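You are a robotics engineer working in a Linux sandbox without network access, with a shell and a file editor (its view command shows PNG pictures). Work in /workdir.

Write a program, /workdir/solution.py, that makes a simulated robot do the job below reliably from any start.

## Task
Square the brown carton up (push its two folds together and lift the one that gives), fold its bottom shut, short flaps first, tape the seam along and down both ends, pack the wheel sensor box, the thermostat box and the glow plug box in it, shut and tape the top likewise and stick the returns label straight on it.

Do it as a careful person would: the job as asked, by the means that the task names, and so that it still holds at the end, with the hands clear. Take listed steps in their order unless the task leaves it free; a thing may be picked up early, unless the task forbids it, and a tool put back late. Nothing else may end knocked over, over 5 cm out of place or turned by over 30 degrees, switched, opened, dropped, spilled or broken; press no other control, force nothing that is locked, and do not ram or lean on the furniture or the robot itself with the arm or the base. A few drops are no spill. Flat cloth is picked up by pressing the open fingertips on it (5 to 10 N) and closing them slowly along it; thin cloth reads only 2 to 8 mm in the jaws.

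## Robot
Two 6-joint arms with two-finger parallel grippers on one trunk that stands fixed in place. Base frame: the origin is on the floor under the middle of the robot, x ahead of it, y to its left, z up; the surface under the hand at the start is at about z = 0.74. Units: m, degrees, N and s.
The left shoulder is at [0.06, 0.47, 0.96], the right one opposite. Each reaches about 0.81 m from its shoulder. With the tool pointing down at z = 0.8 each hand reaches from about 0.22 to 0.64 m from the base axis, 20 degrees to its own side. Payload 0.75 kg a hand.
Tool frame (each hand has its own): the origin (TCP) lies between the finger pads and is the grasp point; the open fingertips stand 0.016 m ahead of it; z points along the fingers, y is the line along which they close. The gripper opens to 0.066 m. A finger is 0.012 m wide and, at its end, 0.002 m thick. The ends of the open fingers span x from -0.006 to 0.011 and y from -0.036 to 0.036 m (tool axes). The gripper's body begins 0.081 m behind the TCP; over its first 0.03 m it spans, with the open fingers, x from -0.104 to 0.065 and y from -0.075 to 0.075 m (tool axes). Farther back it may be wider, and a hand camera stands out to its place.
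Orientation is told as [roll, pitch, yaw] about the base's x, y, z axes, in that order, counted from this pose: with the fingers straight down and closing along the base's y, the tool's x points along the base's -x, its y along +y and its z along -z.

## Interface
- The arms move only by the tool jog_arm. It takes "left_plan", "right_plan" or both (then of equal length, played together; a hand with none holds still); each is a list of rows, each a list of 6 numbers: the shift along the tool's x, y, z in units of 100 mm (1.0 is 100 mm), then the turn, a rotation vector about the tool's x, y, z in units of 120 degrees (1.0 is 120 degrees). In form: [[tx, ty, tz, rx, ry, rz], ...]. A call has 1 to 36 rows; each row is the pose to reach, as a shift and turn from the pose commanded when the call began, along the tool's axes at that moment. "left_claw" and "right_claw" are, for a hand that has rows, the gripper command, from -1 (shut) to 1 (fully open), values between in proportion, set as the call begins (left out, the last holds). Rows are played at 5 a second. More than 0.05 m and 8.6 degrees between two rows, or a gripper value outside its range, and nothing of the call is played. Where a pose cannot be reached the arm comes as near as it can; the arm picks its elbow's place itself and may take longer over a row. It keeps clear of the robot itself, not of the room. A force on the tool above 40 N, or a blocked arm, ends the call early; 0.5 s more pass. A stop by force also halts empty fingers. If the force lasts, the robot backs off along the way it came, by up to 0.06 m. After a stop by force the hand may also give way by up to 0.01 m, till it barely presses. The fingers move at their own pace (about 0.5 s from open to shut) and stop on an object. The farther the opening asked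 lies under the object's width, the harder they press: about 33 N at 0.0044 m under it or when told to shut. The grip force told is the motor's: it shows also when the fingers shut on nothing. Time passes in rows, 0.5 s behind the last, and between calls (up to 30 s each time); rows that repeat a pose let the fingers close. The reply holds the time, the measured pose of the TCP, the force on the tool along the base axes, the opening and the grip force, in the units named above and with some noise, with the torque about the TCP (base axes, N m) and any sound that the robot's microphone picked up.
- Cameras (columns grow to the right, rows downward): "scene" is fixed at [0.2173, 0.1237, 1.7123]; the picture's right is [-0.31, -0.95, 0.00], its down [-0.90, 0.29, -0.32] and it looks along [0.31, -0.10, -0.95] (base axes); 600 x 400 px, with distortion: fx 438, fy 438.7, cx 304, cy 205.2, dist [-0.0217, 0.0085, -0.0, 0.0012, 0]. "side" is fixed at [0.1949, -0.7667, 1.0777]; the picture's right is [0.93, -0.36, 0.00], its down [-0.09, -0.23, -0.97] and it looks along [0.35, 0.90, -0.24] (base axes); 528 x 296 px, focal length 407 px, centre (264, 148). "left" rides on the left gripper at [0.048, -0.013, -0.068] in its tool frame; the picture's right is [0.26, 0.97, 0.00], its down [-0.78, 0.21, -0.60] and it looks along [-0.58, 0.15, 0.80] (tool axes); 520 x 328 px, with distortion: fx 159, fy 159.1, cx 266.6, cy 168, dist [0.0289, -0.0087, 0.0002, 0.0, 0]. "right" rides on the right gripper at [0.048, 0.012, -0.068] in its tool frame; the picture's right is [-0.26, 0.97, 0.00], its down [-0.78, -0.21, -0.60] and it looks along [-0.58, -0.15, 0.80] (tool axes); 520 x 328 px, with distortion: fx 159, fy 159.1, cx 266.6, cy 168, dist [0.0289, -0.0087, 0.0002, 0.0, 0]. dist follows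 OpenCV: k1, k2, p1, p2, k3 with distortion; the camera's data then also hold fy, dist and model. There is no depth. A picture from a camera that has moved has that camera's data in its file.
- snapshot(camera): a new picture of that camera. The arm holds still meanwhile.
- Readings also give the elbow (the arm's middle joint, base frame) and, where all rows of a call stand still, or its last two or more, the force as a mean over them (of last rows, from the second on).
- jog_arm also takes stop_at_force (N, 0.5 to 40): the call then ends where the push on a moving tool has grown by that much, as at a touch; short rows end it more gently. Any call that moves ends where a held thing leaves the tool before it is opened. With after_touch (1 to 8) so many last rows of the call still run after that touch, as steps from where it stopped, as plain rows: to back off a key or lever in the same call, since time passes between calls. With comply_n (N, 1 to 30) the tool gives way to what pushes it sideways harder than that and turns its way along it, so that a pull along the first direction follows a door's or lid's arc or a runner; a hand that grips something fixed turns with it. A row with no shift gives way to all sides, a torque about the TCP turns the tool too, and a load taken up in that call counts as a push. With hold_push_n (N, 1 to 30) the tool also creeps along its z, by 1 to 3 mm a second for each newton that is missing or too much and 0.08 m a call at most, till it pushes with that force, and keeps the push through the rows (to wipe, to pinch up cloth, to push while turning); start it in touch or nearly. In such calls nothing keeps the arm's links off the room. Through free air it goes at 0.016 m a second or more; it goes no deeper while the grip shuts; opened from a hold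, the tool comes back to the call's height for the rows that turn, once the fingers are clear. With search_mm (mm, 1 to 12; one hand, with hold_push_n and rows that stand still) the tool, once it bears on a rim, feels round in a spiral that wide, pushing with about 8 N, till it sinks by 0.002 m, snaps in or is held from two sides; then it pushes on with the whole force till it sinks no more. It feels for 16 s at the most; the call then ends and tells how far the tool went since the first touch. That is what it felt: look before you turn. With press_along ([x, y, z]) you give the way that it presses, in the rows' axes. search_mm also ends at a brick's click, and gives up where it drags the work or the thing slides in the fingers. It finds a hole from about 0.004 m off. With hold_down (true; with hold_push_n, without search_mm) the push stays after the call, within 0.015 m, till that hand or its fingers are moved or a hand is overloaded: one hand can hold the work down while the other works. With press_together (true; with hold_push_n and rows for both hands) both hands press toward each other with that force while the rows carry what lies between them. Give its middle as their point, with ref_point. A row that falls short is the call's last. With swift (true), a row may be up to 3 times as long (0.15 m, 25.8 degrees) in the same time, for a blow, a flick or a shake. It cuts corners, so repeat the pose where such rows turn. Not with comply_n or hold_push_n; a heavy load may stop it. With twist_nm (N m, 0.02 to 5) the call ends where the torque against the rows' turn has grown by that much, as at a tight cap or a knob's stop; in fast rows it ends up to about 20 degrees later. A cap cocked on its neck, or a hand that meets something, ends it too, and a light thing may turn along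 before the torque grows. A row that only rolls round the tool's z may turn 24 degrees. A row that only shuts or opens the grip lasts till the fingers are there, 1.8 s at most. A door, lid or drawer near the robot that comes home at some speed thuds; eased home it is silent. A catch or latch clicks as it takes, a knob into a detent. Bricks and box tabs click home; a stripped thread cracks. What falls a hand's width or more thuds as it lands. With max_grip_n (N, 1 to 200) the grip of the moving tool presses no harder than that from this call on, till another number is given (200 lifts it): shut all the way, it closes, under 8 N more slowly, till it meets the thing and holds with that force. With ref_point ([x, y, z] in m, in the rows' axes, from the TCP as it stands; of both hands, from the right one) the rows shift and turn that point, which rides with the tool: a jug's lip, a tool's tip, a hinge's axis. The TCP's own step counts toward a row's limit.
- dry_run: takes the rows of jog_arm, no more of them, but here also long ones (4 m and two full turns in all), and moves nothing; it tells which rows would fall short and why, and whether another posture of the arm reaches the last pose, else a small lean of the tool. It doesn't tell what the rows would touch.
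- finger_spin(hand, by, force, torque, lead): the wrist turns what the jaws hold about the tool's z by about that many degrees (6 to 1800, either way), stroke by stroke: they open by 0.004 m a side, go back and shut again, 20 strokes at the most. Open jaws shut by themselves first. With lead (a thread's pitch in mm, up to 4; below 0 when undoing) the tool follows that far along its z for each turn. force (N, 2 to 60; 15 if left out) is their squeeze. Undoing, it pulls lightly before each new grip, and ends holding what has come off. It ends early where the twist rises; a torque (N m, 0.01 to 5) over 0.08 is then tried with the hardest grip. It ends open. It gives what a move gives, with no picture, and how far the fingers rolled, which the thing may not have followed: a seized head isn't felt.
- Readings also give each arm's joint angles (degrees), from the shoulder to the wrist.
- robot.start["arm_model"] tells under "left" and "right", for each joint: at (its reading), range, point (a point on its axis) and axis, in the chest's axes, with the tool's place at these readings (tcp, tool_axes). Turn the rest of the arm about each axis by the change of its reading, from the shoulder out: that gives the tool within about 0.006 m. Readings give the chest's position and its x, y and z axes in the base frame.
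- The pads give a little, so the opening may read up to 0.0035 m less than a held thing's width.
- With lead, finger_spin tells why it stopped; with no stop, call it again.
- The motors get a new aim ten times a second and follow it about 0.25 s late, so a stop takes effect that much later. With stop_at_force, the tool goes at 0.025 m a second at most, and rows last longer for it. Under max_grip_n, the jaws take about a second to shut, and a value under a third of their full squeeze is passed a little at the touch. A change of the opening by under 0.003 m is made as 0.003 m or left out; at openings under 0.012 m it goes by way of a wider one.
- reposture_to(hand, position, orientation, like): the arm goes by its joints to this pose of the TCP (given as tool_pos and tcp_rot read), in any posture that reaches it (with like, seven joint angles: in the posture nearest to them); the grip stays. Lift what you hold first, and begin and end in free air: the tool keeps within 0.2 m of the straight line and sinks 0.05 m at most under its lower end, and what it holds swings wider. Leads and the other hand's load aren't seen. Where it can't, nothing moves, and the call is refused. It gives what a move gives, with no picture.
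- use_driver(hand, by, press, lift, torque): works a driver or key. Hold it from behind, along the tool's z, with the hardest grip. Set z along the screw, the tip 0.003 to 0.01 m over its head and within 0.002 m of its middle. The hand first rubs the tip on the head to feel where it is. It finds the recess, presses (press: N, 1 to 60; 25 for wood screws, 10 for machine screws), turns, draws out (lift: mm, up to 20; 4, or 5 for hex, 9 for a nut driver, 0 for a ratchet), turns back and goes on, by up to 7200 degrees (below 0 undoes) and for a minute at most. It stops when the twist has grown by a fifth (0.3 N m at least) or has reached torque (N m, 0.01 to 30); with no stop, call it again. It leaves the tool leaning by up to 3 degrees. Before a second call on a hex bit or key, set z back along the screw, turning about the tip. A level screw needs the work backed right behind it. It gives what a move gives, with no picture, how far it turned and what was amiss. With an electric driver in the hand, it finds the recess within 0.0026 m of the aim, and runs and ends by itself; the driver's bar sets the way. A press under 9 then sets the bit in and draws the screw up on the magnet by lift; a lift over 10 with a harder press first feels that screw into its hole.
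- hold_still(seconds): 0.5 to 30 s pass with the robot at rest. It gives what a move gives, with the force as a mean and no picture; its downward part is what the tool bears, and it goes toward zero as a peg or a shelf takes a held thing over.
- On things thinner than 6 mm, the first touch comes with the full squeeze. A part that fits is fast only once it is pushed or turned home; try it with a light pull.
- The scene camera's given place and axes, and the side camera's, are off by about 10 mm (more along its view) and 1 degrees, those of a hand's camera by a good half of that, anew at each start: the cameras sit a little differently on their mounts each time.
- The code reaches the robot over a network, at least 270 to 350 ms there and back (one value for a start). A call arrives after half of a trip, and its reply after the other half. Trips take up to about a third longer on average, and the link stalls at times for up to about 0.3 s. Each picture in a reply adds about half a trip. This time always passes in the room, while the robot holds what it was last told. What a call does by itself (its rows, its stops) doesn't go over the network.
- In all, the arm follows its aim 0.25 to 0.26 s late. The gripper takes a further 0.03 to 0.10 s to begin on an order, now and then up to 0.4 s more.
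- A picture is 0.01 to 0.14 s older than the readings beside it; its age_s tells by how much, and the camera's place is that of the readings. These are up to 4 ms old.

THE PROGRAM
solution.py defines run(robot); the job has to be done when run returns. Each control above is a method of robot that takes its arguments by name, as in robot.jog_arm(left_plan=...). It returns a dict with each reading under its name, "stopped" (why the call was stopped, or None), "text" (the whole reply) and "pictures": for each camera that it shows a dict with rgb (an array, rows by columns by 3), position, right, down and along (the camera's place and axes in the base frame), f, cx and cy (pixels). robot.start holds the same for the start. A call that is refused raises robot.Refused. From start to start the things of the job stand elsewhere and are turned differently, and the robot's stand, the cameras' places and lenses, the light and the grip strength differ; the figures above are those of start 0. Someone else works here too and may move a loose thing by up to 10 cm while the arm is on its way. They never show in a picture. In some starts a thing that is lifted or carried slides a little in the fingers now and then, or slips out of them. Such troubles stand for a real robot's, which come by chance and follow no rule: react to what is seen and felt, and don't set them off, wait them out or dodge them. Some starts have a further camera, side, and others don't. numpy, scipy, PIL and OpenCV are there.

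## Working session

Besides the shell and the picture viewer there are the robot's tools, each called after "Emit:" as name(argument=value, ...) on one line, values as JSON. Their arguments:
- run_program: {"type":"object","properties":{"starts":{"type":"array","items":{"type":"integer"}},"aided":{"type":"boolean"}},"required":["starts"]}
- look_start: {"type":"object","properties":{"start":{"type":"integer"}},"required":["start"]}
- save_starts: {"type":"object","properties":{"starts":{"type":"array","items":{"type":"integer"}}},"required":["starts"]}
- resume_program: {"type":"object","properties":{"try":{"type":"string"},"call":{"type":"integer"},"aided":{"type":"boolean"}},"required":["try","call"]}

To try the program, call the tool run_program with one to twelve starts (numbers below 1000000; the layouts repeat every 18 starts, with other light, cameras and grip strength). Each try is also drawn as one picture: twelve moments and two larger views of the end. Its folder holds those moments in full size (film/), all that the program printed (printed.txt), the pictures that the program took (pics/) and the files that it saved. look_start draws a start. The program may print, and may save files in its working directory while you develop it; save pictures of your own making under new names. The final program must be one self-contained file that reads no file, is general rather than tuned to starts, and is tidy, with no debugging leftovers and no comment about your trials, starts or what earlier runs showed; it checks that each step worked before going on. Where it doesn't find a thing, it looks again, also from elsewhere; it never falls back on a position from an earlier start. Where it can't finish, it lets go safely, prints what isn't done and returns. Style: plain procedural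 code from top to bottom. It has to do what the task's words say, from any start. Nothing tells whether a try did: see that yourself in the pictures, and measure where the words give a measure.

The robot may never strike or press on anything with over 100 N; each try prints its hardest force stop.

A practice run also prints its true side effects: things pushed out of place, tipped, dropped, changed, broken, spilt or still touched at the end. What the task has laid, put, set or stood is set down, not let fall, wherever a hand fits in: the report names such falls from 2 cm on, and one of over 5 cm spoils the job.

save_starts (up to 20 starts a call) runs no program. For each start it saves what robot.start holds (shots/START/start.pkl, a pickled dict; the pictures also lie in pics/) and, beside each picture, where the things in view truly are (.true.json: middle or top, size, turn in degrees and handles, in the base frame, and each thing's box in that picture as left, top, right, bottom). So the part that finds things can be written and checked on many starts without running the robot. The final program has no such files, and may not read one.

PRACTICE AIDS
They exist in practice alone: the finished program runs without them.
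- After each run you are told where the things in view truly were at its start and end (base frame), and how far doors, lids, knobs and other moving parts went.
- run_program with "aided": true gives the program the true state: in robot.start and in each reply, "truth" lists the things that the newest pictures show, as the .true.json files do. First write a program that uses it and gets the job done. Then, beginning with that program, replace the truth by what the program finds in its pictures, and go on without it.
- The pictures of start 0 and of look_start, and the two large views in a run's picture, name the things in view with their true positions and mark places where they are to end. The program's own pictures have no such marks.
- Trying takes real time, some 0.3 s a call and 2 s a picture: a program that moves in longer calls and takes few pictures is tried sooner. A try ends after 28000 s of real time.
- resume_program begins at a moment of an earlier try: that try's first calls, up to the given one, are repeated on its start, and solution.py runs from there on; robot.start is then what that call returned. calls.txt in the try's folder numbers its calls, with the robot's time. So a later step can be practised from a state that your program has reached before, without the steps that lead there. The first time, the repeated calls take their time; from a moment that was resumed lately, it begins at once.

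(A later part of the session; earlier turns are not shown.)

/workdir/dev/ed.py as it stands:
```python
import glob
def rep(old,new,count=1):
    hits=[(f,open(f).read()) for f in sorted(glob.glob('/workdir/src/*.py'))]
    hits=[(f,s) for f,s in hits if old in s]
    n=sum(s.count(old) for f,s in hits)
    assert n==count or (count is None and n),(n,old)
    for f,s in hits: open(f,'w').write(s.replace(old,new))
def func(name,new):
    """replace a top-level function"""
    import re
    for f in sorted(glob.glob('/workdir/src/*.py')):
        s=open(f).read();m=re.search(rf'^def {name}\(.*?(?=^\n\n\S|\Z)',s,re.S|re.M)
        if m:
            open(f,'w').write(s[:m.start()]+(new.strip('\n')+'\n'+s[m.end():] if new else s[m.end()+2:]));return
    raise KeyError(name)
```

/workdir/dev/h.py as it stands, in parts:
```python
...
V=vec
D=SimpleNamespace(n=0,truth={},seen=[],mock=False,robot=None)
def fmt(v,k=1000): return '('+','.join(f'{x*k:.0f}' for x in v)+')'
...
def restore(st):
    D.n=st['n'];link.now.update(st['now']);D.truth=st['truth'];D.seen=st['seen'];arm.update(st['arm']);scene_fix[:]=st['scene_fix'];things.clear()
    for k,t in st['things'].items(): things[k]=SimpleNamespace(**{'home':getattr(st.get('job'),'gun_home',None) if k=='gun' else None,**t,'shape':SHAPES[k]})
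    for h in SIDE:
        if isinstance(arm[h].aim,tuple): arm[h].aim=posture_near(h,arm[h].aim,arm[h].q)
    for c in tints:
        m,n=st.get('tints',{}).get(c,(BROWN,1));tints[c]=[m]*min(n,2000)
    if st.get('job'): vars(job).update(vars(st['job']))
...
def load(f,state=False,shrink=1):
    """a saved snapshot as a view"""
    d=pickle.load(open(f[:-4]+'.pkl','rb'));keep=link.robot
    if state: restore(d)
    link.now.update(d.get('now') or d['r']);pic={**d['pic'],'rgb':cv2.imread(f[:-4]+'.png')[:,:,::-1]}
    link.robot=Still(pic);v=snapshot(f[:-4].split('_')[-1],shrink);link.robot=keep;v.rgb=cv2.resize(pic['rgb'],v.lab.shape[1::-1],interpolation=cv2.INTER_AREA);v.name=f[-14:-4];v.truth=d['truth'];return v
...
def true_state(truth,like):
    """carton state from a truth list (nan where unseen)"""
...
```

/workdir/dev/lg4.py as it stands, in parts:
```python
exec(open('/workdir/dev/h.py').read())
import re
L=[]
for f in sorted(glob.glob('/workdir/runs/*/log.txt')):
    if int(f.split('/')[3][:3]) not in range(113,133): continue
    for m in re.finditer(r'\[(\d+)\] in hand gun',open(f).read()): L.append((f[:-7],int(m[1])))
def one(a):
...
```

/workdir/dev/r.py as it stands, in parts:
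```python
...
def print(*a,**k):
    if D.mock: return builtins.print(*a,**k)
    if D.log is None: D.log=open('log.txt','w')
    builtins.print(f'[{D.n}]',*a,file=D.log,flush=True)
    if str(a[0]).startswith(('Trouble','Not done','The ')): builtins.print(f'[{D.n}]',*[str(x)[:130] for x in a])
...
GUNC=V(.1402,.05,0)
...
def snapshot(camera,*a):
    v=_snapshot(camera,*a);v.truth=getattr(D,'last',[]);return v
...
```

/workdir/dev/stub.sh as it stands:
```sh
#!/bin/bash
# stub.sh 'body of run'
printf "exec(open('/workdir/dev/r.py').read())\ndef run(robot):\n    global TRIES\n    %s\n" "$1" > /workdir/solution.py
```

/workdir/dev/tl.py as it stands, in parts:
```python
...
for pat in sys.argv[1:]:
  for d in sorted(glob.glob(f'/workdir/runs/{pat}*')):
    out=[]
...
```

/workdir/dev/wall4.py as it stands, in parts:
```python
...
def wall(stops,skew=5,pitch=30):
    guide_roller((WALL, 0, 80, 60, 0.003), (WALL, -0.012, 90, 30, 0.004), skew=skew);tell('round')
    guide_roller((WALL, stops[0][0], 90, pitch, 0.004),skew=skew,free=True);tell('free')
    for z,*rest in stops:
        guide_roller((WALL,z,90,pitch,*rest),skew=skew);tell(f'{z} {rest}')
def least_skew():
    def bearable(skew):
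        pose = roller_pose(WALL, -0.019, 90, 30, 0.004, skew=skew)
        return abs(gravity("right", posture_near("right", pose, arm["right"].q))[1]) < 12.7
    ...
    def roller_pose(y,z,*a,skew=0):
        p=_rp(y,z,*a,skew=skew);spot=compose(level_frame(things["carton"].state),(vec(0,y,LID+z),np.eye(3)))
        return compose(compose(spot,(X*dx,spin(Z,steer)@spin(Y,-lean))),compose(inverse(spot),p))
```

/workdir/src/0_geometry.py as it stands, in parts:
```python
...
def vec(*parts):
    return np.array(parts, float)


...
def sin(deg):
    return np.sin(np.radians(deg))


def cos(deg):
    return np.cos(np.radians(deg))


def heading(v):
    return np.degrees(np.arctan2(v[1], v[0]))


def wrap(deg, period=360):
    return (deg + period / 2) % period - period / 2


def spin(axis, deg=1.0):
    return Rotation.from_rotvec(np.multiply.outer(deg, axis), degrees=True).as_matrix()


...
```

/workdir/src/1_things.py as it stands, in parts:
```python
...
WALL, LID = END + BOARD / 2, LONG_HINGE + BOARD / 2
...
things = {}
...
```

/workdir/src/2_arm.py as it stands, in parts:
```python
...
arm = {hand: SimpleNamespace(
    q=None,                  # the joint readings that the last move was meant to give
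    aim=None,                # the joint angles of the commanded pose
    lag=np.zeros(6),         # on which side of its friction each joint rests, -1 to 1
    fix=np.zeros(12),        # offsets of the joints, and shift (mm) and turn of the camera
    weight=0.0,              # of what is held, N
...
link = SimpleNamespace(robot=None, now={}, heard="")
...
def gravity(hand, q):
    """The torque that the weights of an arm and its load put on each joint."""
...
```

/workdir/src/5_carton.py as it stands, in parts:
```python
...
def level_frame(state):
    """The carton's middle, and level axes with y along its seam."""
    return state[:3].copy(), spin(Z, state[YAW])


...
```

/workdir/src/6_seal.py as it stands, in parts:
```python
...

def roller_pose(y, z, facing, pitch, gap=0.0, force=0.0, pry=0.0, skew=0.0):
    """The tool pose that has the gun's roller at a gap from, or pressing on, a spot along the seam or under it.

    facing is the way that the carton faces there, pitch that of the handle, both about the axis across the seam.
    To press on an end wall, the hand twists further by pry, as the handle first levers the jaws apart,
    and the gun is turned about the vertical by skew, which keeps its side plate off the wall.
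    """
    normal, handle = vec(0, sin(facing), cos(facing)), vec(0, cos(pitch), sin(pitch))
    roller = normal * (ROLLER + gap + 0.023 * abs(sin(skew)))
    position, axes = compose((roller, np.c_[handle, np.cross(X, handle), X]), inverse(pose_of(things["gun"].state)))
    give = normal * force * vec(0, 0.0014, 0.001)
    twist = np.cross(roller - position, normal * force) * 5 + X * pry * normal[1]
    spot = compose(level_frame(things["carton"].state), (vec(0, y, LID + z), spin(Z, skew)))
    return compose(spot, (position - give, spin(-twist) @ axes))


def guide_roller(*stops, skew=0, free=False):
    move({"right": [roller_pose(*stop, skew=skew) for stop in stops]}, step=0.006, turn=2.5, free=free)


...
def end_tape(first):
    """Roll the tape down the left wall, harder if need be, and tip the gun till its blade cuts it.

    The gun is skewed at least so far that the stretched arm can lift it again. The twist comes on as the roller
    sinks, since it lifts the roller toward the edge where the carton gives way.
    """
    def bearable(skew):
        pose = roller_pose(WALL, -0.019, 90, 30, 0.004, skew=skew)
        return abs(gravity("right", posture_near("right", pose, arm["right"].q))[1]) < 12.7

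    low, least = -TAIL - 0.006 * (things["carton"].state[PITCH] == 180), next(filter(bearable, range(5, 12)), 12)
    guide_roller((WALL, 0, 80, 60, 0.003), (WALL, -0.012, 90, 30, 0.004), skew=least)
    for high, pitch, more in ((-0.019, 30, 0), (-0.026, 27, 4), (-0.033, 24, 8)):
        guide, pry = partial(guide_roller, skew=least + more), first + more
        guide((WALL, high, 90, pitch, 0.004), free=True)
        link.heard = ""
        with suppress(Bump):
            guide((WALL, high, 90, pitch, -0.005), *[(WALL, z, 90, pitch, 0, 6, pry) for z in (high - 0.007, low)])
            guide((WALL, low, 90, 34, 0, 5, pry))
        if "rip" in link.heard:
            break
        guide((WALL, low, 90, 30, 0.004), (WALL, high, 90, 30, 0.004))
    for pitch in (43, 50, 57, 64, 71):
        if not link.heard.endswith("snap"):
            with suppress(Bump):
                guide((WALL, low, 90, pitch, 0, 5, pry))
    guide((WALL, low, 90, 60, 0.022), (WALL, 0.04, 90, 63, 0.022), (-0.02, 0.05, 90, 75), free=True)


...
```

View /workdir/v/a.png

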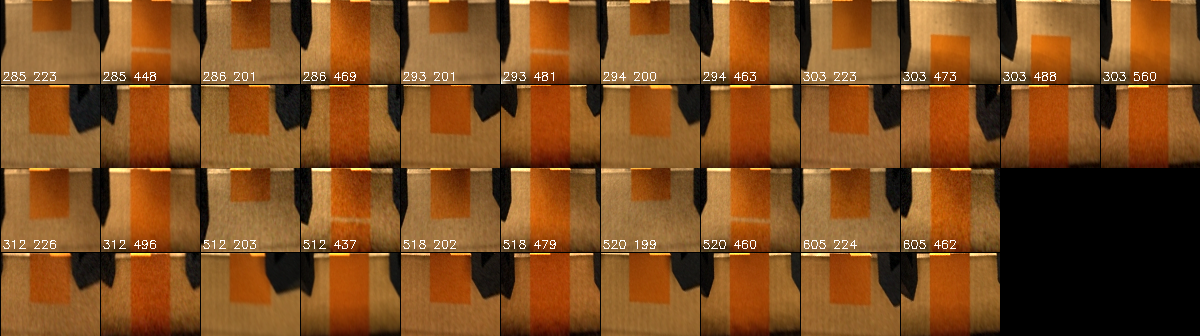

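```bash
cd /workdir && cat >> dev/wall4.py <<'E'
def true_gun(g,m,a):
    """roller place and the gun's z axis in the carton's level axes"""
    c=V(*g['centre']);h=V(*g['handles'][0]);from scipy.optimize import least_squares
    def axes(p): return a@spin(Z,p[0])@spin(Y,p[1])@np.c_[vec(0,cos(p[2]),sin(p[2])),vec(0,-sin(p[2]),cos(p[2])),X]
    def res(p):
        R=axes(p);return np.r_[(R@vec(.0938,-.017,0)-(h-c))*1000,wrap(heading(R[:,0])-g['yaw']-180)*np.hypot(*R[:2,0]),np.degrees(np.arccos(-R[2,2]))-g['tilt']]
    p=least_squares(res,[0,0,40.]).x
    return (c-axes(p)@GUNC-m)@a-Z*LID,p
def tell(tag):
    link.robot.snapshot(camera='scene');T={t['name']:t for t in D.last};s=true_state(D.last,things['carton'].state);m,a=level_frame(s)
    r,p=true_gun(T['red tape gun'],m,a)
    builtins.print(tag,f"roller={fmt(r)} skew,tilt,pitch={fmt(p,1)} M={fmt(V(*link.now['right_moment'])@a,100)} o={link.now['right_opening']*1000:.1f} F={fmt(V(*link.now['right_contact_force'])@a,1)}",link.heard);link.heard=''
E
dev/stub.sh "exec(open('/workdir/dev/wall4.py').read(),globals());at(robot,'149_start303/s436');look_in_hand('gun',['scene']);k=least_skew();builtins.print(k);p=10;wall([(-.019,-.005),(-.026,0,6,p),(-.047,0,6,p)],k)"
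```

```text
(no output)
```

Emit:
resume_program(try="149_start303", call=436, aided=true)

```text
start 303: the program ran to its end; ended at 1212 s after 12 calls; force stops 0; side effects: returns carton front top is still touched; returns gun is still touched; picture: runs/150_start303/film.png
truly, at the start (base frame, m): wheel sensor box middle [0.404, 0.362, 0.758], turned 173.0 degrees; brown carton inside top [0.435, 0.065, 0.828], turned -90.0 degrees; thermostat box middle [0.462, 0.237, 0.76], turned 87.0 degrees; glow plug box middle [0.627, 0.277, 0.754], turned -83.0 degrees; returns label middle [0.405, -0.33, 0.815], turned -90.0 degrees; brown carton left bottom flap middle [0.39, 0.1, 0.749], turned to 0.0 degrees (shut 90.0, open 0.0); brown carton back bottom flap middle [0.386, -0.105, 0.752], turned to 0.0 degrees (shut 90.0, open 0.0); brown carton front bottom flap middle [0.386, 0.065, 0.742], turned to 0.0 degrees (shut 90.0, open 0.0); brown carton left wall middle [0.48, 0.1, 0.749], turned to 2.0 degrees (shut 90.0, open 0.0); brown carton back wall middle [0.48, -0.105, 0.752], turned to 178.0 degrees (shut 90.0, open 0.0); brown carton left top flap middle [0.57, 0.1, 0.749], turned to 0.0 degrees (shut 90.0, open 0.0); brown carton front top flap middle [0.574, 0.065, 0.742], turned to 0.0 degrees (shut 90.0, open 0.0); brown carton back top flap middle [0.574, -0.105, 0.752], turned to 0.0 degrees (shut 90.0, open 0.0); label feeder middle [0.431, -0.33, 0.777], turned -90.0 degrees
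truly, at the end (base frame, m): brown carton middle [0.5, 0.003, 0.792], turned -53.0 degrees; wheel sensor box middle [0.387, -0.087, 0.765], turned 127.0 degrees; brown carton inside top [0.431, -0.049, 0.748], turned -53.0 degrees; thermostat box middle [0.476, -0.019, 0.765], turned -53.0 degrees; glow plug box middle [0.43, -0.051, 0.761], turned -52.0 degrees; returns label middle [0.405, -0.33, 0.815], turned -90.0 degrees; brown carton front top flap middle [0.465, -0.023, 0.843], turned to 90.3 degrees (shut 90.0, open 0.0); red tape gun middle [0.277, 0.119, 0.913], turned -53.0 degrees; brown carton left top flap middle [0.386, 0.012, 0.837], turned to 92.8 degrees (shut 90.0, open 0.0); brown carton left wall middle [0.359, 0.045, 0.792], turned to 87.8 degrees (shut 90.0, open 0.0); brown carton back top flap middle [0.4, -0.08, 0.843], turned to 90.2 degrees (shut 90.0, open 0.0); brown carton front bottom flap middle [0.465, -0.023, 0.742], turned to 90.0 degrees (shut 90.0, open 0.0); brown carton left bottom flap middle [0.386, 0.012, 0.745], turned to 89.7 degrees (shut 90.0, open 0.0); brown carton right top flap middle [0.479, -0.115, 0.839], turned to 90.3 degrees (shut 90.0, open 0.0); brown carton back bottom flap middle [0.399, -0.08, 0.742], turned to 90.0 degrees (shut 90.0, open 0.0); brown carton back wall middle [0.365, -0.106, 0.792], turned to 92.2 degrees (shut 90.0, open 0.0)
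truly, parts that move: brown carton left bottom flap turns from 90 (shut) to 0 (open) degrees: 0 at the start, -1.9 to 149.6 on the way, 89.7 at the end; brown carton back bottom flap turns from 90 (shut) to 0 (open) degrees: 0 at the start, 0 to 90.3 on the way, 90 at the end; brown carton front bottom flap turns from 90 (shut) to 0 (open) degrees: 0 at the start, 0 to 90.3 on the way, 90 at the end; brown carton left wall turns from 90 (shut) to 0 (open) degrees: 2 at the start, 2 to 135 on the way, 87.8 at the end; brown carton back wall turns from 90 (shut) to 0 (open) degrees: 178 at the start, 45 to 178 on the way, 92.2 at the end; brown carton left top flap turns from 90 (shut) to 0 (open) degrees: 0 at the start, -0.1 to 152.3 on the way, 92.8 at the end; brown carton front top flap turns from 90 (shut) to 0 (open) degrees: 0 at the start, -1.1 to 90.3 on the way, 90.3 at the end; brown carton back top flap turns from 90 (shut) to 0 (open) degrees: 0 at the start, -3.2 to 90.3 on the way, 90.2 at the end
6
round roller=(-16,139,-13) skew,tilt,pitch=(5,4,31) M=(27,8,15) o=21.6 F=(-7,-8,-1) 
free roller=(-14,140,-18) skew,tilt,pitch=(6,4,31) M=(31,26,5) o=21.6 F=(-4,-4,-0) 
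-0.019 [-0.005] roller=(-19,135,-22) skew,tilt,pitch=(5,5,32) M=(62,-9,-24) o=21.6 F=(7,12,-10) 
-0.026 [0, 6, 10] roller=(-23,136,-29) skew,tilt,pitch=(1,1,32) M=(104,10,-1) o=24.8 F=(1,5,-1) 
-0.047 [0, 6, 10] roller=(-22,136,-47) skew,tilt,pitch=(1,1,31) M=(74,22,15) o=24.8 F=(-6,-2,1)
```

```bash
cd /workdir && dev/stub.sh "exec(open('/workdir/dev/wall4.py').read().replace('p=_rp(y,z,*a,skew=skew)','p=_rp(y,z,*a,skew=skew)'),globals());at(robot,'149_start303/s436');look_in_hand('gun',['scene']);k=least_skew();leaning(0,.008);p=10;wall([(-.019,-.005),(-.026,0,6,p),(-.047,0,6,p)],k)"; cat > dev/rx.py <<'E'
"""true minus estimated lateral place of the roller, relative to the carton, at the in-hand looks"""
exec(open('/workdir/dev/h.py').read())
import re
GUNC=V(.1402,.05,0);src=open('/workdir/dev/wall4.py').read();exec(src[src.index('def true_gun'):src.rindex('def tell')].replace('[0,0,40.]','[0,0,70.]'))
for pat in sys.argv[1:]:
  for d in sorted(glob.glob(f'/workdir/runs/{pat}*')):
    out=[]
    for n in map(int,re.findall(r'\[(\d+)\] in hand gun',open(d+'/log.txt').read())):
        f=f'{d}/s{n:03d}_scene.pkl'
        if not os.path.exists(f): continue
        k=pickle.load(open(f,'rb'));restore(k);T={t['name']:t for t in k['truth']}
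        if 'red tape gun' not in T: continue
        m,a=level_frame(true_state(k['truth'],things['carton'].state));r,p=true_gun(T['red tape gun'],m,a)
        m2,a2=level_frame(things['carton'].state)
        out.append(f"{n}: roller {r[0]*1000:.0f} sk/tilt {p[0]:.0f},{p[1]:.0f} aim {((m2+a2@vec(0,WALL,0)-m)@a)[0]*1000:.0f}")
    print(d[-12:],' | '.join(out))
E
python3 dev/rx.py 141 149
```

```text
141_start512 176: roller -4 sk/tilt -1,0 aim -2 | 432: roller -6 sk/tilt -2,2 aim 1
141_start518 176: roller -9 sk/tilt -0,1 aim -6 | 454: roller -9 sk/tilt 2,3 aim -0
141_start520 173: roller -10 sk/tilt -1,2 aim 1 | 406: roller 5 sk/tilt 0,-1 aim 5 | 485: roller -5 sk/tilt -1,2 aim 5
141_start600 198: roller -5 sk/tilt -1,-0 aim -4 | 463: roller -2 sk/tilt 1,-0 aim -1
141_start601 176: roller -13 sk/tilt -0,3 aim -2 | 429: roller -9 sk/tilt -1,3 aim 2
141_start602 177: roller -11 sk/tilt -1,2 aim -4 | 418: roller -5 sk/tilt -1,2 aim 1
141_start603 173: roller -17 sk/tilt -0,3 aim -4 | 402: roller -10 sk/tilt -2,3 aim 2
141_start604 198: roller -10 sk/tilt -1,2 aim -1 | 432: roller -6 sk/tilt 0,2 aim 4
149_start285 198: roller -14 sk/tilt 0,3 aim 5 | 423: roller -9 sk/tilt -3,3 aim 8
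149_start286 176: roller -17 sk/tilt -1,3 aim -1 | 444: roller -10 sk/tilt -1,3 aim 4
149_start293 175: roller -12 sk/tilt -2,2 aim 2 | 455: roller -7 sk/tilt -1,3 aim 8
149_start294 174: roller -13 sk/tilt 1,1 aim -8 | 438: roller -12 sk/tilt -0,3 aim -1
149_start303 198: roller -12 sk/tilt 0,3 aim 5 | 436: roller -12 sk/tilt 2,4 aim 7 | 535: roller -10 sk/tilt -1,2 aim 8
149_start312 200: roller -10 sk/tilt 0,1 aim -5 | 471: roller -2 sk/tilt 0,0 aim -1
149_start512 177: roller -9 sk/tilt -1,1 aim -4 | 412: roller -12 sk/tilt 0,3 aim -0
149_start518 176: roller -4 sk/tilt 0,-0 aim -5 | 453: roller -1 sk/tilt -1,0 aim 0
149_start520 173: roller -15 sk/tilt -0,3 aim 0 | 435: roller 0 sk/tilt -2,1 aim 5
149_start605 198: roller -11 sk/tilt -2,1 aim -5 | 437: roller -8 sk/tilt 0,2 aim 3
```

Emit:
resume_program(try="149_start303", call=436, aided=true)

```text
start 303: the program ran to its end; ended at 1212 s after 12 calls; force stops 0; side effects: returns carton front top is still touched; returns gun is still touched; picture: runs/151_start303/film.png
truly, at the start (base frame, m): wheel sensor box middle [0.404, 0.362, 0.758], turned 173.0 degrees; brown carton inside top [0.435, 0.065, 0.828], turned -90.0 degrees; thermostat box middle [0.462, 0.237, 0.76], turned 87.0 degrees; glow plug box middle [0.627, 0.277, 0.754], turned -83.0 degrees; returns label middle [0.405, -0.33, 0.815], turned -90.0 degrees; brown carton left bottom flap middle [0.39, 0.1, 0.749], turned to 0.0 degrees (shut 90.0, open 0.0); brown carton back bottom flap middle [0.386, -0.105, 0.752], turned to 0.0 degrees (shut 90.0, open 0.0); brown carton front bottom flap middle [0.386, 0.065, 0.742], turned to 0.0 degrees (shut 90.0, open 0.0); brown carton left wall middle [0.48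, 0.1, 0.749], turned to 2.0 degrees (shut 90.0, open 0.0); brown carton back wall middle [0.48, -0.105, 0.752], turned to 178.0 degrees (shut 90.0, open 0.0); brown carton left top flap middle [0.57, 0.1, 0.749], turned to 0.0 degrees (shut 90.0, open 0.0); brown carton front top flap middle [0.574, 0.065, 0.742], turned to 0.0 degrees (shut 90.0, open 0.0); brown carton back top flap middle [0.574, -0.105, 0.752], turned to 0.0 degrees (shut 90.0, open 0.0); label feeder middle [0.431, -0.33, 0.777], turned -90.0 degrees
truly, at the end (base frame, m): brown carton middle [0.5, 0.003, 0.792], turned -53.0 degrees; returns label middle [0.405, -0.33, 0.815], turned -90.0 degrees; brown carton front top flap middle [0.465, -0.023, 0.843], turned to 90.3 degrees (shut 90.0, open 0.0); red tape gun middle [0.284, 0.124, 0.912], turned -53.0 degrees; brown carton left top flap middle [0.386, 0.012, 0.837], turned to 92.8 degrees (shut 90.0, open 0.0); brown carton left wall middle [0.359, 0.046, 0.792], turned to 87.8 degrees (shut 90.0, open 0.0); brown carton back top flap middle [0.399, -0.08, 0.843], turned to 90.2 degrees (shut 90.0, open 0.0); brown carton right top flap middle [0.479, -0.115, 0.839], turned to 90.3 degrees (shut 90.0, open 0.0); brown carton back wall middle [0.365, -0.106, 0.792], turned to 92.2 degrees (shut 90.0, open 0.0); brown carton right wall middle [0.506, -0.149, 0.792], turned to 87.8 degrees (shut 90.0, open 0.0); label feeder middle [0.431, -0.33, 0.777], turned -90.0 degrees; carton leaflet middle [0.849, -0.04, 0.873], turned -90.0 degrees
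truly, parts that move: brown carton left bottom flap turns from 90 (shut) to 0 (open) degrees: 0 at the start, 0 to 0 on the way, 0 at the end; brown carton back bottom flap turns from 90 (shut) to 0 (open) degrees: 0 at the start, 0 to 0 on the way, 0 at the end; brown carton front bottom flap turns from 90 (shut) to 0 (open) degrees: 0 at the start, 0 to 0 on the way, 0 at the end; brown carton left wall turns from 90 (shut) to 0 (open) degrees: 2 at the start, 2 to 87.8 on the way, 87.8 at the end; brown carton back wall turns from 90 (shut) to 0 (open) degrees: 178 at the start, 92.2 to 178 on the way, 92.2 at the end; brown carton left top flap turns from 90 (shut) to 0 (open) degrees: 0 at the start, 0 to 92.8 on the way, 92.8 at the end; brown carton front top flap turns from 90 (shut) to 0 (open) degrees: 0 at the start, 0 to 90.3 on the way, 90.3 at the end; brown carton back top flap turns from 90 (shut) to 0 (open) degrees: 0 at the start, 0 to 90.3 on the way, 90.2 at the end
round roller=(-8,138,-12) skew,tilt,pitch=(4,4,31) M=(27,2,8) o=21.6 F=(-7,-7,-1) 
free roller=(-7,140,-18) skew,tilt,pitch=(5,4,31) M=(31,22,10) o=21.6 F=(-4,-5,-1) 
-0.019 [-0.005] roller=(-11,137,-24) skew,tilt,pitch=(5,5,32) M=(60,-11,-27) o=21.6 F=(8,11,-10) 
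-0.026 [0, 6, 10] roller=(-14,136,-31) skew,tilt,pitch=(1,1,32) M=(96,16,18) o=24.8 F=(-2,3,-0) 
-0.047 [0, 6, 10] roller=(-14,137,-49) skew,tilt,pitch=(1,1,32) M=(74,25,9) o=24.8 F=(-7,-2,0)
```

```bash
cd /workdir && dev/stub.sh "exec(open('/workdir/dev/wall4.py').read(),globals());at(robot,'149_start303/s436');look_in_hand('gun',['scene']);k=10;p=10;wall([(-.019,-.005),(-.026,0,6,p),(-.047,0,6,p)],k)"
```

```text
(no output)
```

Emit:
resume_program(try="149_start303", call=436, aided=true)

```text
start 303: the program ran to its end; ended at 1212 s after 12 calls; force stops 0; side effects: returns carton front top is still touched; returns gun is still touched; picture: runs/152_start303/film.png
truly, at the start (base frame, m): wheel sensor box middle [0.404, 0.362, 0.758], turned 173.0 degrees; brown carton inside top [0.435, 0.065, 0.828], turned -90.0 degrees; thermostat box middle [0.462, 0.237, 0.76], turned 87.0 degrees; glow plug box middle [0.627, 0.277, 0.754], turned -83.0 degrees; returns label middle [0.405, -0.33, 0.815], turned -90.0 degrees; brown carton left bottom flap middle [0.39, 0.1, 0.749], turned to 0.0 degrees (shut 90.0, open 0.0); brown carton back bottom flap middle [0.386, -0.105, 0.752], turned to 0.0 degrees (shut 90.0, open 0.0); brown carton front bottom flap middle [0.386, 0.065, 0.742], turned to 0.0 degrees (shut 90.0, open 0.0); brown carton left wall middle [0.48, 0.1, 0.749], turned to 2.0 degrees (shut 90.0, open 0.0); brown carton back wall middle [0.48, -0.105, 0.752], turned to 178.0 degrees (shut 90.0, open 0.0); brown carton left top flap middle [0.57, 0.1, 0.749], turned to 0.0 degrees (shut 90.0, open 0.0); brown carton front top flap middle [0.574, 0.065, 0.742], turned to 0.0 degrees (shut 90.0, open 0.0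); brown carton back top flap middle [0.574, -0.105, 0.752], turned to 0.0 degrees (shut 90.0, open 0.0); label feeder middle [0.431, -0.33, 0.777], turned -90.0 degrees
truly, at the end (base frame, m): brown carton middle [0.501, 0.003, 0.792], turned -52.0 degrees; returns label middle [0.405, -0.33, 0.815], turned -90.0 degrees; brown carton front top flap middle [0.467, -0.023, 0.843], turned to 90.3 degrees (shut 90.0, open 0.0); red tape gun middle [0.271, 0.113, 0.911], turned -50.0 degrees; brown carton left top flap middle [0.387, 0.011, 0.837], turned to 92.8 degrees (shut 90.0, open 0.0); brown carton left wall middle [0.359, 0.044, 0.792], turned to 87.8 degrees (shut 90.0, open 0.0); brown carton back top flap middle [0.401, -0.081, 0.843], turned to 90.2 degrees (shut 90.0, open 0.0); brown carton right top flap middle [0.481, -0.115, 0.839], turned to 90.3 degrees (shut 90.0, open 0.0); brown carton back wall middle [0.367, -0.108, 0.792], turned to 92.2 degrees (shut 90.0, open 0.0); brown carton right wall middle [0.508, -0.149, 0.792], turned to 87.8 degrees (shut 90.0, open 0.0); label feeder middle [0.431, -0.33, 0.777], turned -90.0 degrees; carton leaflet middle [0.849, -0.04, 0.873], turned -90.0 degrees
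truly, parts that move: brown carton left bottom flap turns from 90 (shut) to 0 (open) degrees: 0 at the start, 0 to 0 on the way, 0 at the end; brown carton back bottom flap turns from 90 (shut) to 0 (open) degrees: 0 at the start, 0 to 0 on the way, 0 at the end; brown carton front bottom flap turns from 90 (shut) to 0 (open) degrees: 0 at the start, 0 to 0 on the way, 0 at the end; brown carton left wall turns from 90 (shut) to 0 (open) degrees: 2 at the start, 2 to 87.8 on the way, 87.8 at the end; brown carton back wall turns from 90 (shut) to 0 (open) degrees: 178 at the start, 92.2 to 178 on the way, 92.2 at the end; brown carton left top flap turns from 90 (shut) to 0 (open) degrees: 0 at the start, 0 to 92.8 on the way, 92.8 at the end; brown carton front top flap turns from 90 (shut) to 0 (open) degrees: 0 at the start, 0 to 90.3 on the way, 90.3 at the end; brown carton back top flap turns from 90 (shut) to 0 (open) degrees: 0 at the start, 0 to 90.3 on the way, 90.2 at the end
round roller=(-16,138,-12) skew,tilt,pitch=(9,4,31) M=(25,16,15) o=21.6 F=(-6,-7,-1) 
free roller=(-14,141,-16) skew,tilt,pitch=(9,3,31) M=(29,26,8) o=21.6 F=(-1,-2,-1) 
-0.019 [-0.005] roller=(-20,136,-25) skew,tilt,pitch=(10,5,32) M=(67,-12,-22) o=21.6 F=(8,11,-10) 
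-0.026 [0, 6, 10] roller=(-28,136,-31) skew,tilt,pitch=(2,1,31) M=(93,28,-4) o=24.8 F=(-1,4,-1) 
-0.047 [0, 6, 10] roller=(-24,135,-48) skew,tilt,pitch=(2,-0,31) M=(77,31,7) o=24.8 F=(-5,-1,0)
```

```bash
cd /workdir && dev/stub.sh "exec(open('/workdir/dev/wall4.py').read(),globals());at(robot,'149_start303/s436');look_in_hand('gun',['scene']);k=6;p=10;leaning(0,.02);wall([(-.019,-.005),(-.026,0,6,p),(-.047,0,6,p)],k)"
```

```text
(no output)
```

Emit:
resume_program(try="149_start303", call=436, aided=true)

```text
start 303: the program ran to its end; ended at 1212 s after 12 calls; force stops 0; side effects: returns carton front top is still touched; returns gun is still touched; picture: runs/153_start303/film.png
truly, at the start (base frame, m): wheel sensor box middle [0.404, 0.362, 0.758], turned 173.0 degrees; brown carton inside top [0.435, 0.065, 0.828], turned -90.0 degrees; thermostat box middle [0.462, 0.237, 0.76], turned 87.0 degrees; glow plug box middle [0.627, 0.277, 0.754], turned -83.0 degrees; returns label middle [0.405, -0.33, 0.815], turned -90.0 degrees; brown carton left bottom flap middle [0.39, 0.1, 0.749], turned to 0.0 degrees (shut 90.0, open 0.0); brown carton back bottom flap middle [0.386, -0.105, 0.752], turned to 0.0 degrees (shut 90.0, open 0.0); brown carton front bottom flap middle [0.386, 0.065, 0.742], turned to 0.0 degrees (shut 90.0, open 0.0); brown carton left wall middle [0.48, 0.1, 0.749], turned to 2.0 degrees (shut 90.0, open 0.0); brown carton back wall middle [0.48, -0.105, 0.752], turned to 178.0 degrees (shut 90.0, open 0.0); brown carton left top flap middle [0.57, 0.1, 0.749], turned to 0.0 degrees (shut 90.0, open 0.0); brown carton front top flap middle [0.574, 0.065, 0.742], turned to 0.0 degrees (shut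 90.0, open 0.0); brown carton back top flap middle [0.574, -0.105, 0.752], turned to 0.0 degrees (shut 90.0, open 0.0); label feeder middle [0.431, -0.33, 0.777], turned -90.0 degrees
truly, at the end (base frame, m): brown carton middle [0.5, 0.003, 0.792], turned -53.0 degrees; returns label middle [0.405, -0.33, 0.815], turned -90.0 degrees; brown carton front top flap middle [0.465, -0.023, 0.843], turned to 90.3 degrees (shut 90.0, open 0.0); red tape gun middle [0.293, 0.133, 0.915], turned -52.0 degrees; brown carton left top flap middle [0.386, 0.012, 0.837], turned to 92.8 degrees (shut 90.0, open 0.0); brown carton left wall middle [0.359, 0.046, 0.792], turned to 87.8 degrees (shut 90.0, open 0.0); brown carton back top flap middle [0.399, -0.08, 0.843], turned to 90.2 degrees (shut 90.0, open 0.0); brown carton right top flap middle [0.478, -0.115, 0.839], turned to 90.3 degrees (shut 90.0, open 0.0); brown carton back wall middle [0.365, -0.106, 0.792], turned to 92.2 degrees (shut 90.0, open 0.0); brown carton right wall middle [0.505, -0.149, 0.792], turned to 87.8 degrees (shut 90.0, open 0.0); label feeder middle [0.431, -0.33, 0.777], turned -90.0 degrees; carton leaflet middle [0.849, -0.04, 0.873], turned -90.0 degrees
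truly, parts that move: brown carton left bottom flap turns from 90 (shut) to 0 (open) degrees: 0 at the start, 0 to 0 on the way, 0 at the end; brown carton back bottom flap turns from 90 (shut) to 0 (open) degrees: 0 at the start, 0 to 0 on the way, 0 at the end; brown carton front bottom flap turns from 90 (shut) to 0 (open) degrees: 0 at the start, 0 to 0 on the way, 0 at the end; brown carton left wall turns from 90 (shut) to 0 (open) degrees: 2 at the start, 2 to 87.8 on the way, 87.8 at the end; brown carton back wall turns from 90 (shut) to 0 (open) degrees: 178 at the start, 92.2 to 178 on the way, 92.2 at the end; brown carton left top flap turns from 90 (shut) to 0 (open) degrees: 0 at the start, 0 to 92.8 on the way, 92.8 at the end; brown carton front top flap turns from 90 (shut) to 0 (open) degrees: 0 at the start, 0 to 90.3 on the way, 90.3 at the end; brown carton back top flap turns from 90 (shut) to 0 (open) degrees: 0 at the start, 0 to 90.3 on the way, 90.2 at the end
round roller=(4,139,-14) skew,tilt,pitch=(5,4,31) M=(31,17,12) o=21.6 F=(-7,-7,-1) 
free roller=(5,139,-18) skew,tilt,pitch=(5,4,31) M=(32,21,10) o=21.6 F=(-6,-7,-1) 
-0.019 [-0.005] roller=(4,138,-23) skew,tilt,pitch=(5,4,32) M=(55,-5,-23) o=21.6 F=(9,11,-10) 
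-0.026 [0, 6, 10] roller=(-2,137,-30) skew,tilt,pitch=(1,1,32) M=(94,11,13) o=24.8 F=(0,5,-1) heard: rip
-0.047 [0, 6, 10] roller=(1,137,-45) skew,tilt,pitch=(1,0,31) M=(75,24,12) o=24.8 F=(-6,-1,0) heard: rip
```

```bash
cd /workdir && python3 - <<'E'
import sys;sys.path.insert(0,'/workdir/dev')
from ed import rep
rep("force=0.0, pry=0.0, skew=0.0):","force=0.0, pry=0.0, skew=0.0, aside=0.0):")
rep("""    and the gun is turned about the vertical by skew, which keeps its side plate off the wall.
""","""    and the gun is turned about the vertical by skew, which keeps its side plate off the wall.
    aside aims beyond the seam, as the roller shifts toward the robot when it comes to lie flat.
""")
rep("(vec(0, y, LID + z), spin(Z, skew)))","(vec(aside, y, LID + z), spin(Z, skew)))")
rep("def guide_roller(*stops, skew=0, free=False):","def guide_roller(*stops, free=False, **aim):")
rep("roller_pose(*stop, skew=skew)","roller_pose(*stop, **aim)")
rep("roller_pose(WALL, -0.019, 90, 30, 0.004, skew=skew)","roller_pose(WALL, -0.019, 90, 30, 0.004, skew=skew, aside=0.008)")
rep("(WALL, -0.012, 90, 30, 0.004), skew=least)","(WALL, -0.012, 90, 30, 0.004), skew=least, aside=0.008)")
rep("for high, pitch, more in ((-0.019, 30, 0), (-0.026, 27, 4), (-0.033, 24, 8)):","for high, pitch, more, aside in ((-0.019, 30, 0, 0.008), (-0.026, 27, 4, 0.024), (-0.033, 24, 8, 0.004)):")
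rep("partial(guide_roller, skew=least + more), first + more","partial(guide_roller, skew=least + more, aside=aside), first + more")
s=open('dev/wall4.py').read()
tg=s[s.index('def true_gun'):s.rindex('def tell')].replace('[0,0,40.]','[0,0,60.]')
open('dev/r.py','a').write(tg+'''_guide=guide_roller
def guide_roller(*stops,**k):
    _guide(*stops,**k)
    if not D.mock and len(stops)>1 and len(stops[-1])>5:
        link.robot.snapshot(camera='scene');T={t['name']:t for t in D.last}
        if 'red tape gun' in T:
            r,p=true_gun(T['red tape gun'],*level_frame(true_state(D.last,things['carton'].state)))
            print('press',stops[-1][2],fmt(r),fmt(p,1),k,'rip' in link.heard,f"g={link.now['right_finger_force']:.0f} tq={gravity('right',arm['right'].q)[1]:.1f}")
''')
E
dev/stub.sh 'go(robot,last=12,tries=4)'; python3 -c "exec(open('/workdir/dev/r.py').read())" && echo ok
```

```text
ok
```

Emit:
run_program(starts=[303,518,520,294,293,606,607,608,609,610], aided=true)

```text
start 303: the program ran to its end; ended at 1369 s after 501 calls; force stops 0; side effects: none; picture: runs/154_start303/film.png
truly, at the start (base frame, m): wheel sensor box middle [0.404, 0.362, 0.758], turned 173.0 degrees; brown carton inside top [0.435, 0.065, 0.828], turned -90.0 degrees; thermostat box middle [0.462, 0.237, 0.76], turned 87.0 degrees; glow plug box middle [0.627, 0.277, 0.754], turned -83.0 degrees; returns label middle [0.405, -0.33, 0.815], turned -90.0 degrees; brown carton left bottom flap middle [0.39, 0.1, 0.749], turned to 0.0 degrees (shut 90.0, open 0.0); brown carton back bottom flap middle [0.386, -0.105, 0.752], turned to 0.0 degrees (shut 90.0, open 0.0); brown carton front bottom flap middle [0.386, 0.065, 0.742], turned to 0.0 degrees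 (shut 90.0, open 0.0); brown carton left wall middle [0.48, 0.1, 0.749], turned to 2.0 degrees (shut 90.0, open 0.0); brown carton back wall middle [0.48, -0.105, 0.752], turned to 178.0 degrees (shut 90.0, open 0.0); brown carton left top flap middle [0.57, 0.1, 0.749], turned to 0.0 degrees (shut 90.0, open 0.0); brown carton front top flap middle [0.574, 0.065, 0.742], turned to 0.0 degrees (shut 90.0, open 0.0); brown carton back top flap middle [0.574, -0.105, 0.752], turned to 0.0 degrees (shut 90.0, open 0.0); label feeder middle [0.431, -0.33, 0.777], turned -90.0 degrees
truly, at the end (base frame, m): brown carton middle [0.494, -0.002, 0.792], turned -51.0 degrees; wheel sensor box middle [0.386, -0.094, 0.765], turned 130.0 degrees; brown carton inside top [0.427, -0.057, 0.748], turned -51.0 degrees; thermostat box middle [0.466, -0.023, 0.765], turned -52.0 degrees; glow plug box middle [0.423, -0.058, 0.761], turned -51.0 degrees; returns label middle [0.405, -0.33, 0.815], turned -90.0 degrees; brown carton right wall middle [0.506, -0.154, 0.792], turned to 87.8 degrees (shut 90.0, open 0.0); brown carton left wall middle [0.351, 0.035, 0.792], turned to 87.8 degrees (shut 90.0, open 0.0); brown carton right top flap middle [0.477, -0.121, 0.839], turned to 90.0 degrees (shut 90.0, open 0.0); brown carton left top flap middle [0.38, 0.003, 0.837], turned to 92.5 degrees (shut 90.0, open 0.0); brown carton left bottom flap middle [0.38, 0.003, 0.745], turned to 89.7 degrees (shut 90.0, open 0.0); brown carton back top flap middle [0.397, -0.089, 0.843], turned to 90.2 degrees (shut 90.0, open 0.0); brown carton front top flap middle [0.46, -0.029, 0.843], turned to 90.2 degrees (shut 90.0, open 0.0); brown carton back wall middle [0.363, -0.117, 0.792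], turned to 92.2 degrees (shut 90.0, open 0.0); label feeder middle [0.431, -0.33, 0.777], turned -90.0 degrees; brown carton back bottom flap middle [0.397, -0.089, 0.742], turned to 90.0 degrees (shut 90.0, open 0.0)
truly, parts that move: brown carton left bottom flap turns from 90 (shut) to 0 (open) degrees: 0 at the start, -2 to 153.2 on the way, 89.7 at the end; brown carton back bottom flap turns from 90 (shut) to 0 (open) degrees: 0 at the start, 0 to 90.3 on the way, 90 at the end; brown carton front bottom flap turns from 90 (shut) to 0 (open) degrees: 0 at the start, -0.2 to 90.3 on the way, 90 at the end; brown carton left wall turns from 90 (shut) to 0 (open) degrees: 2 at the start, 2 to 135 on the way, 87.8 at the end; brown carton back wall turns from 90 (shut) to 0 (open) degrees: 178 at the start, 45 to 178 on the way, 92.2 at the end; brown carton left top flap turns from 90 (shut) to 0 (open) degrees: 0 at the start, -0.2 to 152 on the way, 92.5 at the end; brown carton front top flap turns from 90 (shut) to 0 (open) degrees: 0 at the start, -0.1 to 90.3 on the way, 90.2 at the end; brown carton back top flap turns from 90 (shut) to 0 (open) degrees: 0 at the start, -3.2 to 90.3 on the way, 90.2 at the end
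[501] The carton is packed, taped and labelled.

start 518: the program ran to its end; ended at 1250 s after 482 calls; force stops 0; side effects: none; picture: runs/154_start518/film.png
truly, at the start (base frame, m): brown carton middle [0.471, 0.049, 0.742], turned -95.0 degrees; wheel sensor box middle [0.401, 0.359, 0.758], turned -11.0 degrees; brown carton inside top [0.427, 0.053, 0.828], turned -95.0 degrees; thermostat box middle [0.42, 0.247, 0.76], turned 171.0 degrees; glow plug box middle [0.532, 0.361, 0.754], turned -124.0 degrees; returns label middle [0.415, -0.321, 0.815], turned -92.0 degrees; brown carton back bottom flap middle [0.362, -0.112, 0.752], turned to 0.0 degrees (shut 90.0, open 0.0); brown carton front bottom flap middle [0.378, 0.058, 0.742], turned to 0.0 degrees (shut 90.0, open 0.0); brown carton right bottom flap middle [0.362, -0.147, 0.745], turned to -0.0 degrees (shut 90.0, open 0.0); brown carton left bottom flap middle [0.385, 0.092, 0.749], turned to 0.0 degrees (shut 90.0, open 0.0); brown carton back wall middle [0.455, -0.12, 0.752], turned to 178.0 degrees (shut 90.0, open 0.0); brown carton left wall middle [0.475, 0.084, 0.749], turned to 2.0 degrees (shut 90.0, open 0.0); brown carton back top flap middle [0.549, -0.129, 0.752], turned to 0.0 degrees (shut 90.0, open 0.0); brown carton front top flap middle [0.565, 0.04, 0.742], turned to 0.0 degrees (shut 90.0, open 0.0); brown carton left top flap middle [0.564, 0.075, 0.749], turned to 0.0 degrees (shut 90.0, open 0.0); label feeder middle [0.441, -0.322, 0.777], turned -92.0 degrees
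truly, at the end (base frame, m): brown carton middle [0.502, 0.0, 0.792], turned -52.0 degrees; wheel sensor box middle [0.394, -0.09, 0.765], turned -51.0 degrees; brown carton inside top [0.434, -0.054, 0.748], turned -52.0 degrees; thermostat box middle [0.474, -0.018, 0.765], turned 129.0 degrees; glow plug box middle [0.433, -0.055, 0.761], turned 128.0 degrees; returns label middle [0.415, -0.321, 0.815], turned -92.0 degrees; brown carton right wall middle [0.512, -0.151, 0.792], turned to 87.8 degrees (shut 90.0, open 0.0); brown carton left wall middle [0.36, 0.039, 0.792], turned to 87.8 degrees (shut 90.0, open 0.0); brown carton right top flap middle [0.484, -0.119, 0.839], turned to 90.0 degrees (shut 90.0, open 0.0); brown carton left top flap middle [0.388, 0.007, 0.838], turned to 91.5 degrees (shut 90.0, open 0.0); brown carton right bottom flap middle [0.484, -0.119, 0.745], turned to 89.7 degrees (shut 90.0, open 0.0); brown carton left bottom flap middle [0.388, 0.007, 0.745], turned to 89.7 degrees (shut 90.0, open 0.0); brown carton back top flap middle [0.404, -0.086, 0.843], turned to 90.2 degrees (shut 90.0, open 0.0); brown carton front top flap middle [0.468, -0.026, 0.843], turned to 90.2 degrees (shut 90.0, open 0.0); brown carton back wall middle [0.37, -0.112, 0.792], turned to 92.2 degrees (shut 90.0, open 0.0); label feeder middle [0.441, -0.322, 0.777], turned -92.0 degrees
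truly, parts that move: brown carton back bottom flap turns from 90 (shut) to 0 (open) degrees: 0 at the start, -0.2 to 90.3 on the way, 90 at the end; brown carton front bottom flap turns from 90 (shut) to 0 (open) degrees: 0 at the start, -1.5 to 90.3 on the way, 90 at the end; brown carton right bottom flap turns from 90 (shut) to 0 (open) degrees: -0 at the start, -0 to 146.7 on the way, 89.7 at the end; brown carton left bottom flap turns from 90 (shut) to 0 (open) degrees: 0 at the start, -0.2 to 149 on the way, 89.7 at the end; brown carton back wall turns from 90 (shut) to 0 (open) degrees: 178 at the start, 45 to 178 on the way, 92.2 at the end; brown carton left wall turns from 90 (shut) to 0 (open) degrees: 2 at the start, 2 to 135 on the way, 87.8 at the end; brown carton back top flap turns from 90 (shut) to 0 (open) degrees: 0 at the start, -3.4 to 90.3 on the way, 90.2 at the end; brown carton front top flap turns from 90 (shut) to 0 (open) degrees: 0 at the start, 0 to 90.3 on the way, 90.2 at the end
[482] The carton is packed, taped and labelled.

start 520: the program ran to its end; ended at 1288 s after 477 calls; force stops 0; side effects: none; picture: runs/154_start520/film.png
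truly, at the start (base frame, m): brown carton middle [0.48, 0.065, 0.742], turned -90.0 degrees; wheel sensor box middle [0.377, 0.229, 0.758], turned 0.0 degrees; brown carton inside top [0.435, 0.065, 0.828], turned -90.0 degrees; thermostat box middle [0.437, 0.324, 0.76], turned -152.0 degrees; glow plug box middle [0.59, 0.281, 0.754], turned -174.0 degrees; returns label middle [0.405, -0.33, 0.815], turned -90.0 degrees; brown carton left bottom flap middle [0.39, 0.1, 0.749], turned to 0.0 degrees (shut 90.0, open 0.0); brown carton left wall middle [0.48, 0.1, 0.749], turned to 2.0 degrees (shut 90.0, open 0.0); brown carton back bottom flap middle [0.386, -0.105, 0.752], turned to 0.0 degrees (shut 90.0, open 0.0); brown carton front bottom flap middle [0.386, 0.065, 0.742], turned to 0.0 degrees (shut 90.0, open 0.0); brown carton left top flap middle [0.57, 0.1, 0.749], turned to 0.0 degrees (shut 90.0, open 0.0); brown carton back wall middle [0.48, -0.105, 0.752], turned to 178.0 degrees (shut 90.0, open 0.0); brown carton front top flap middle [0.574, 0.065, 0.742], turned to 0.0 degrees (shut 90.0, open 0.0); label feeder middle [0.431, -0.33, 0.777], turned -90.0 degrees; brown carton back top flap middle [0.574, -0.105, 0.752], turned to 0.0 degrees (shut 90.0, open 0.0); brown carton right top flap middle [0.57, -0.14, 0.745], turned to -0.0 degrees (shut 90.0, open 0.0)
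truly, at the end (base frame, m): brown carton middle [0.501, 0.008, 0.792], turned -49.0 degrees; wheel sensor box middle [0.396, -0.087, 0.765], turned -49.0 degrees; brown carton inside top [0.435, -0.049, 0.748], turned -49.0 degrees; thermostat box middle [0.479, -0.017, 0.765], turned 130.0 degrees; glow plug box middle [0.435, -0.05, 0.761], turned 132.0 degrees; returns label middle [0.405, -0.33, 0.815], turned -90.0 degrees; brown carton right top flap middle [0.488, -0.111, 0.839], turned to 90.0 degrees (shut 90.0, open 0.0); brown carton left wall middle [0.357, 0.04, 0.792], turned to 87.8 degrees (shut 90.0, open 0.0); brown carton right wall middle [0.518, -0.143, 0.792], turned to 87.8 degrees (shut 90.0, open 0.0); brown carton left top flap middle [0.387, 0.009, 0.837], turned to 93.1 degrees (shut 90.0, open 0.0); brown carton left bottom flap middle [0.387, 0.009, 0.745], turned to 89.7 degrees (shut 90.0, open 0.0); brown carton back top flap middle [0.407, -0.082, 0.843], turned to 90.2 degrees (shut 90.0, open 0.0); brown carton front top flap middle [0.468, -0.02, 0.843], turned to 90.2 degrees (shut 90.0, open 0.0); brown carton back wall middle [0.374, -0.111, 0.792], turned to 92.2 degrees (shut 90.0, open 0.0); brown carton back bottom flap middle [0.407, -0.082, 0.742], turned to 90.0 degrees (shut 90.0, open 0.0); brown carton front bottom flap middle [0.468, -0.02, 0.742], turned to 90.0 degrees (shut 90.0, open 0.0)
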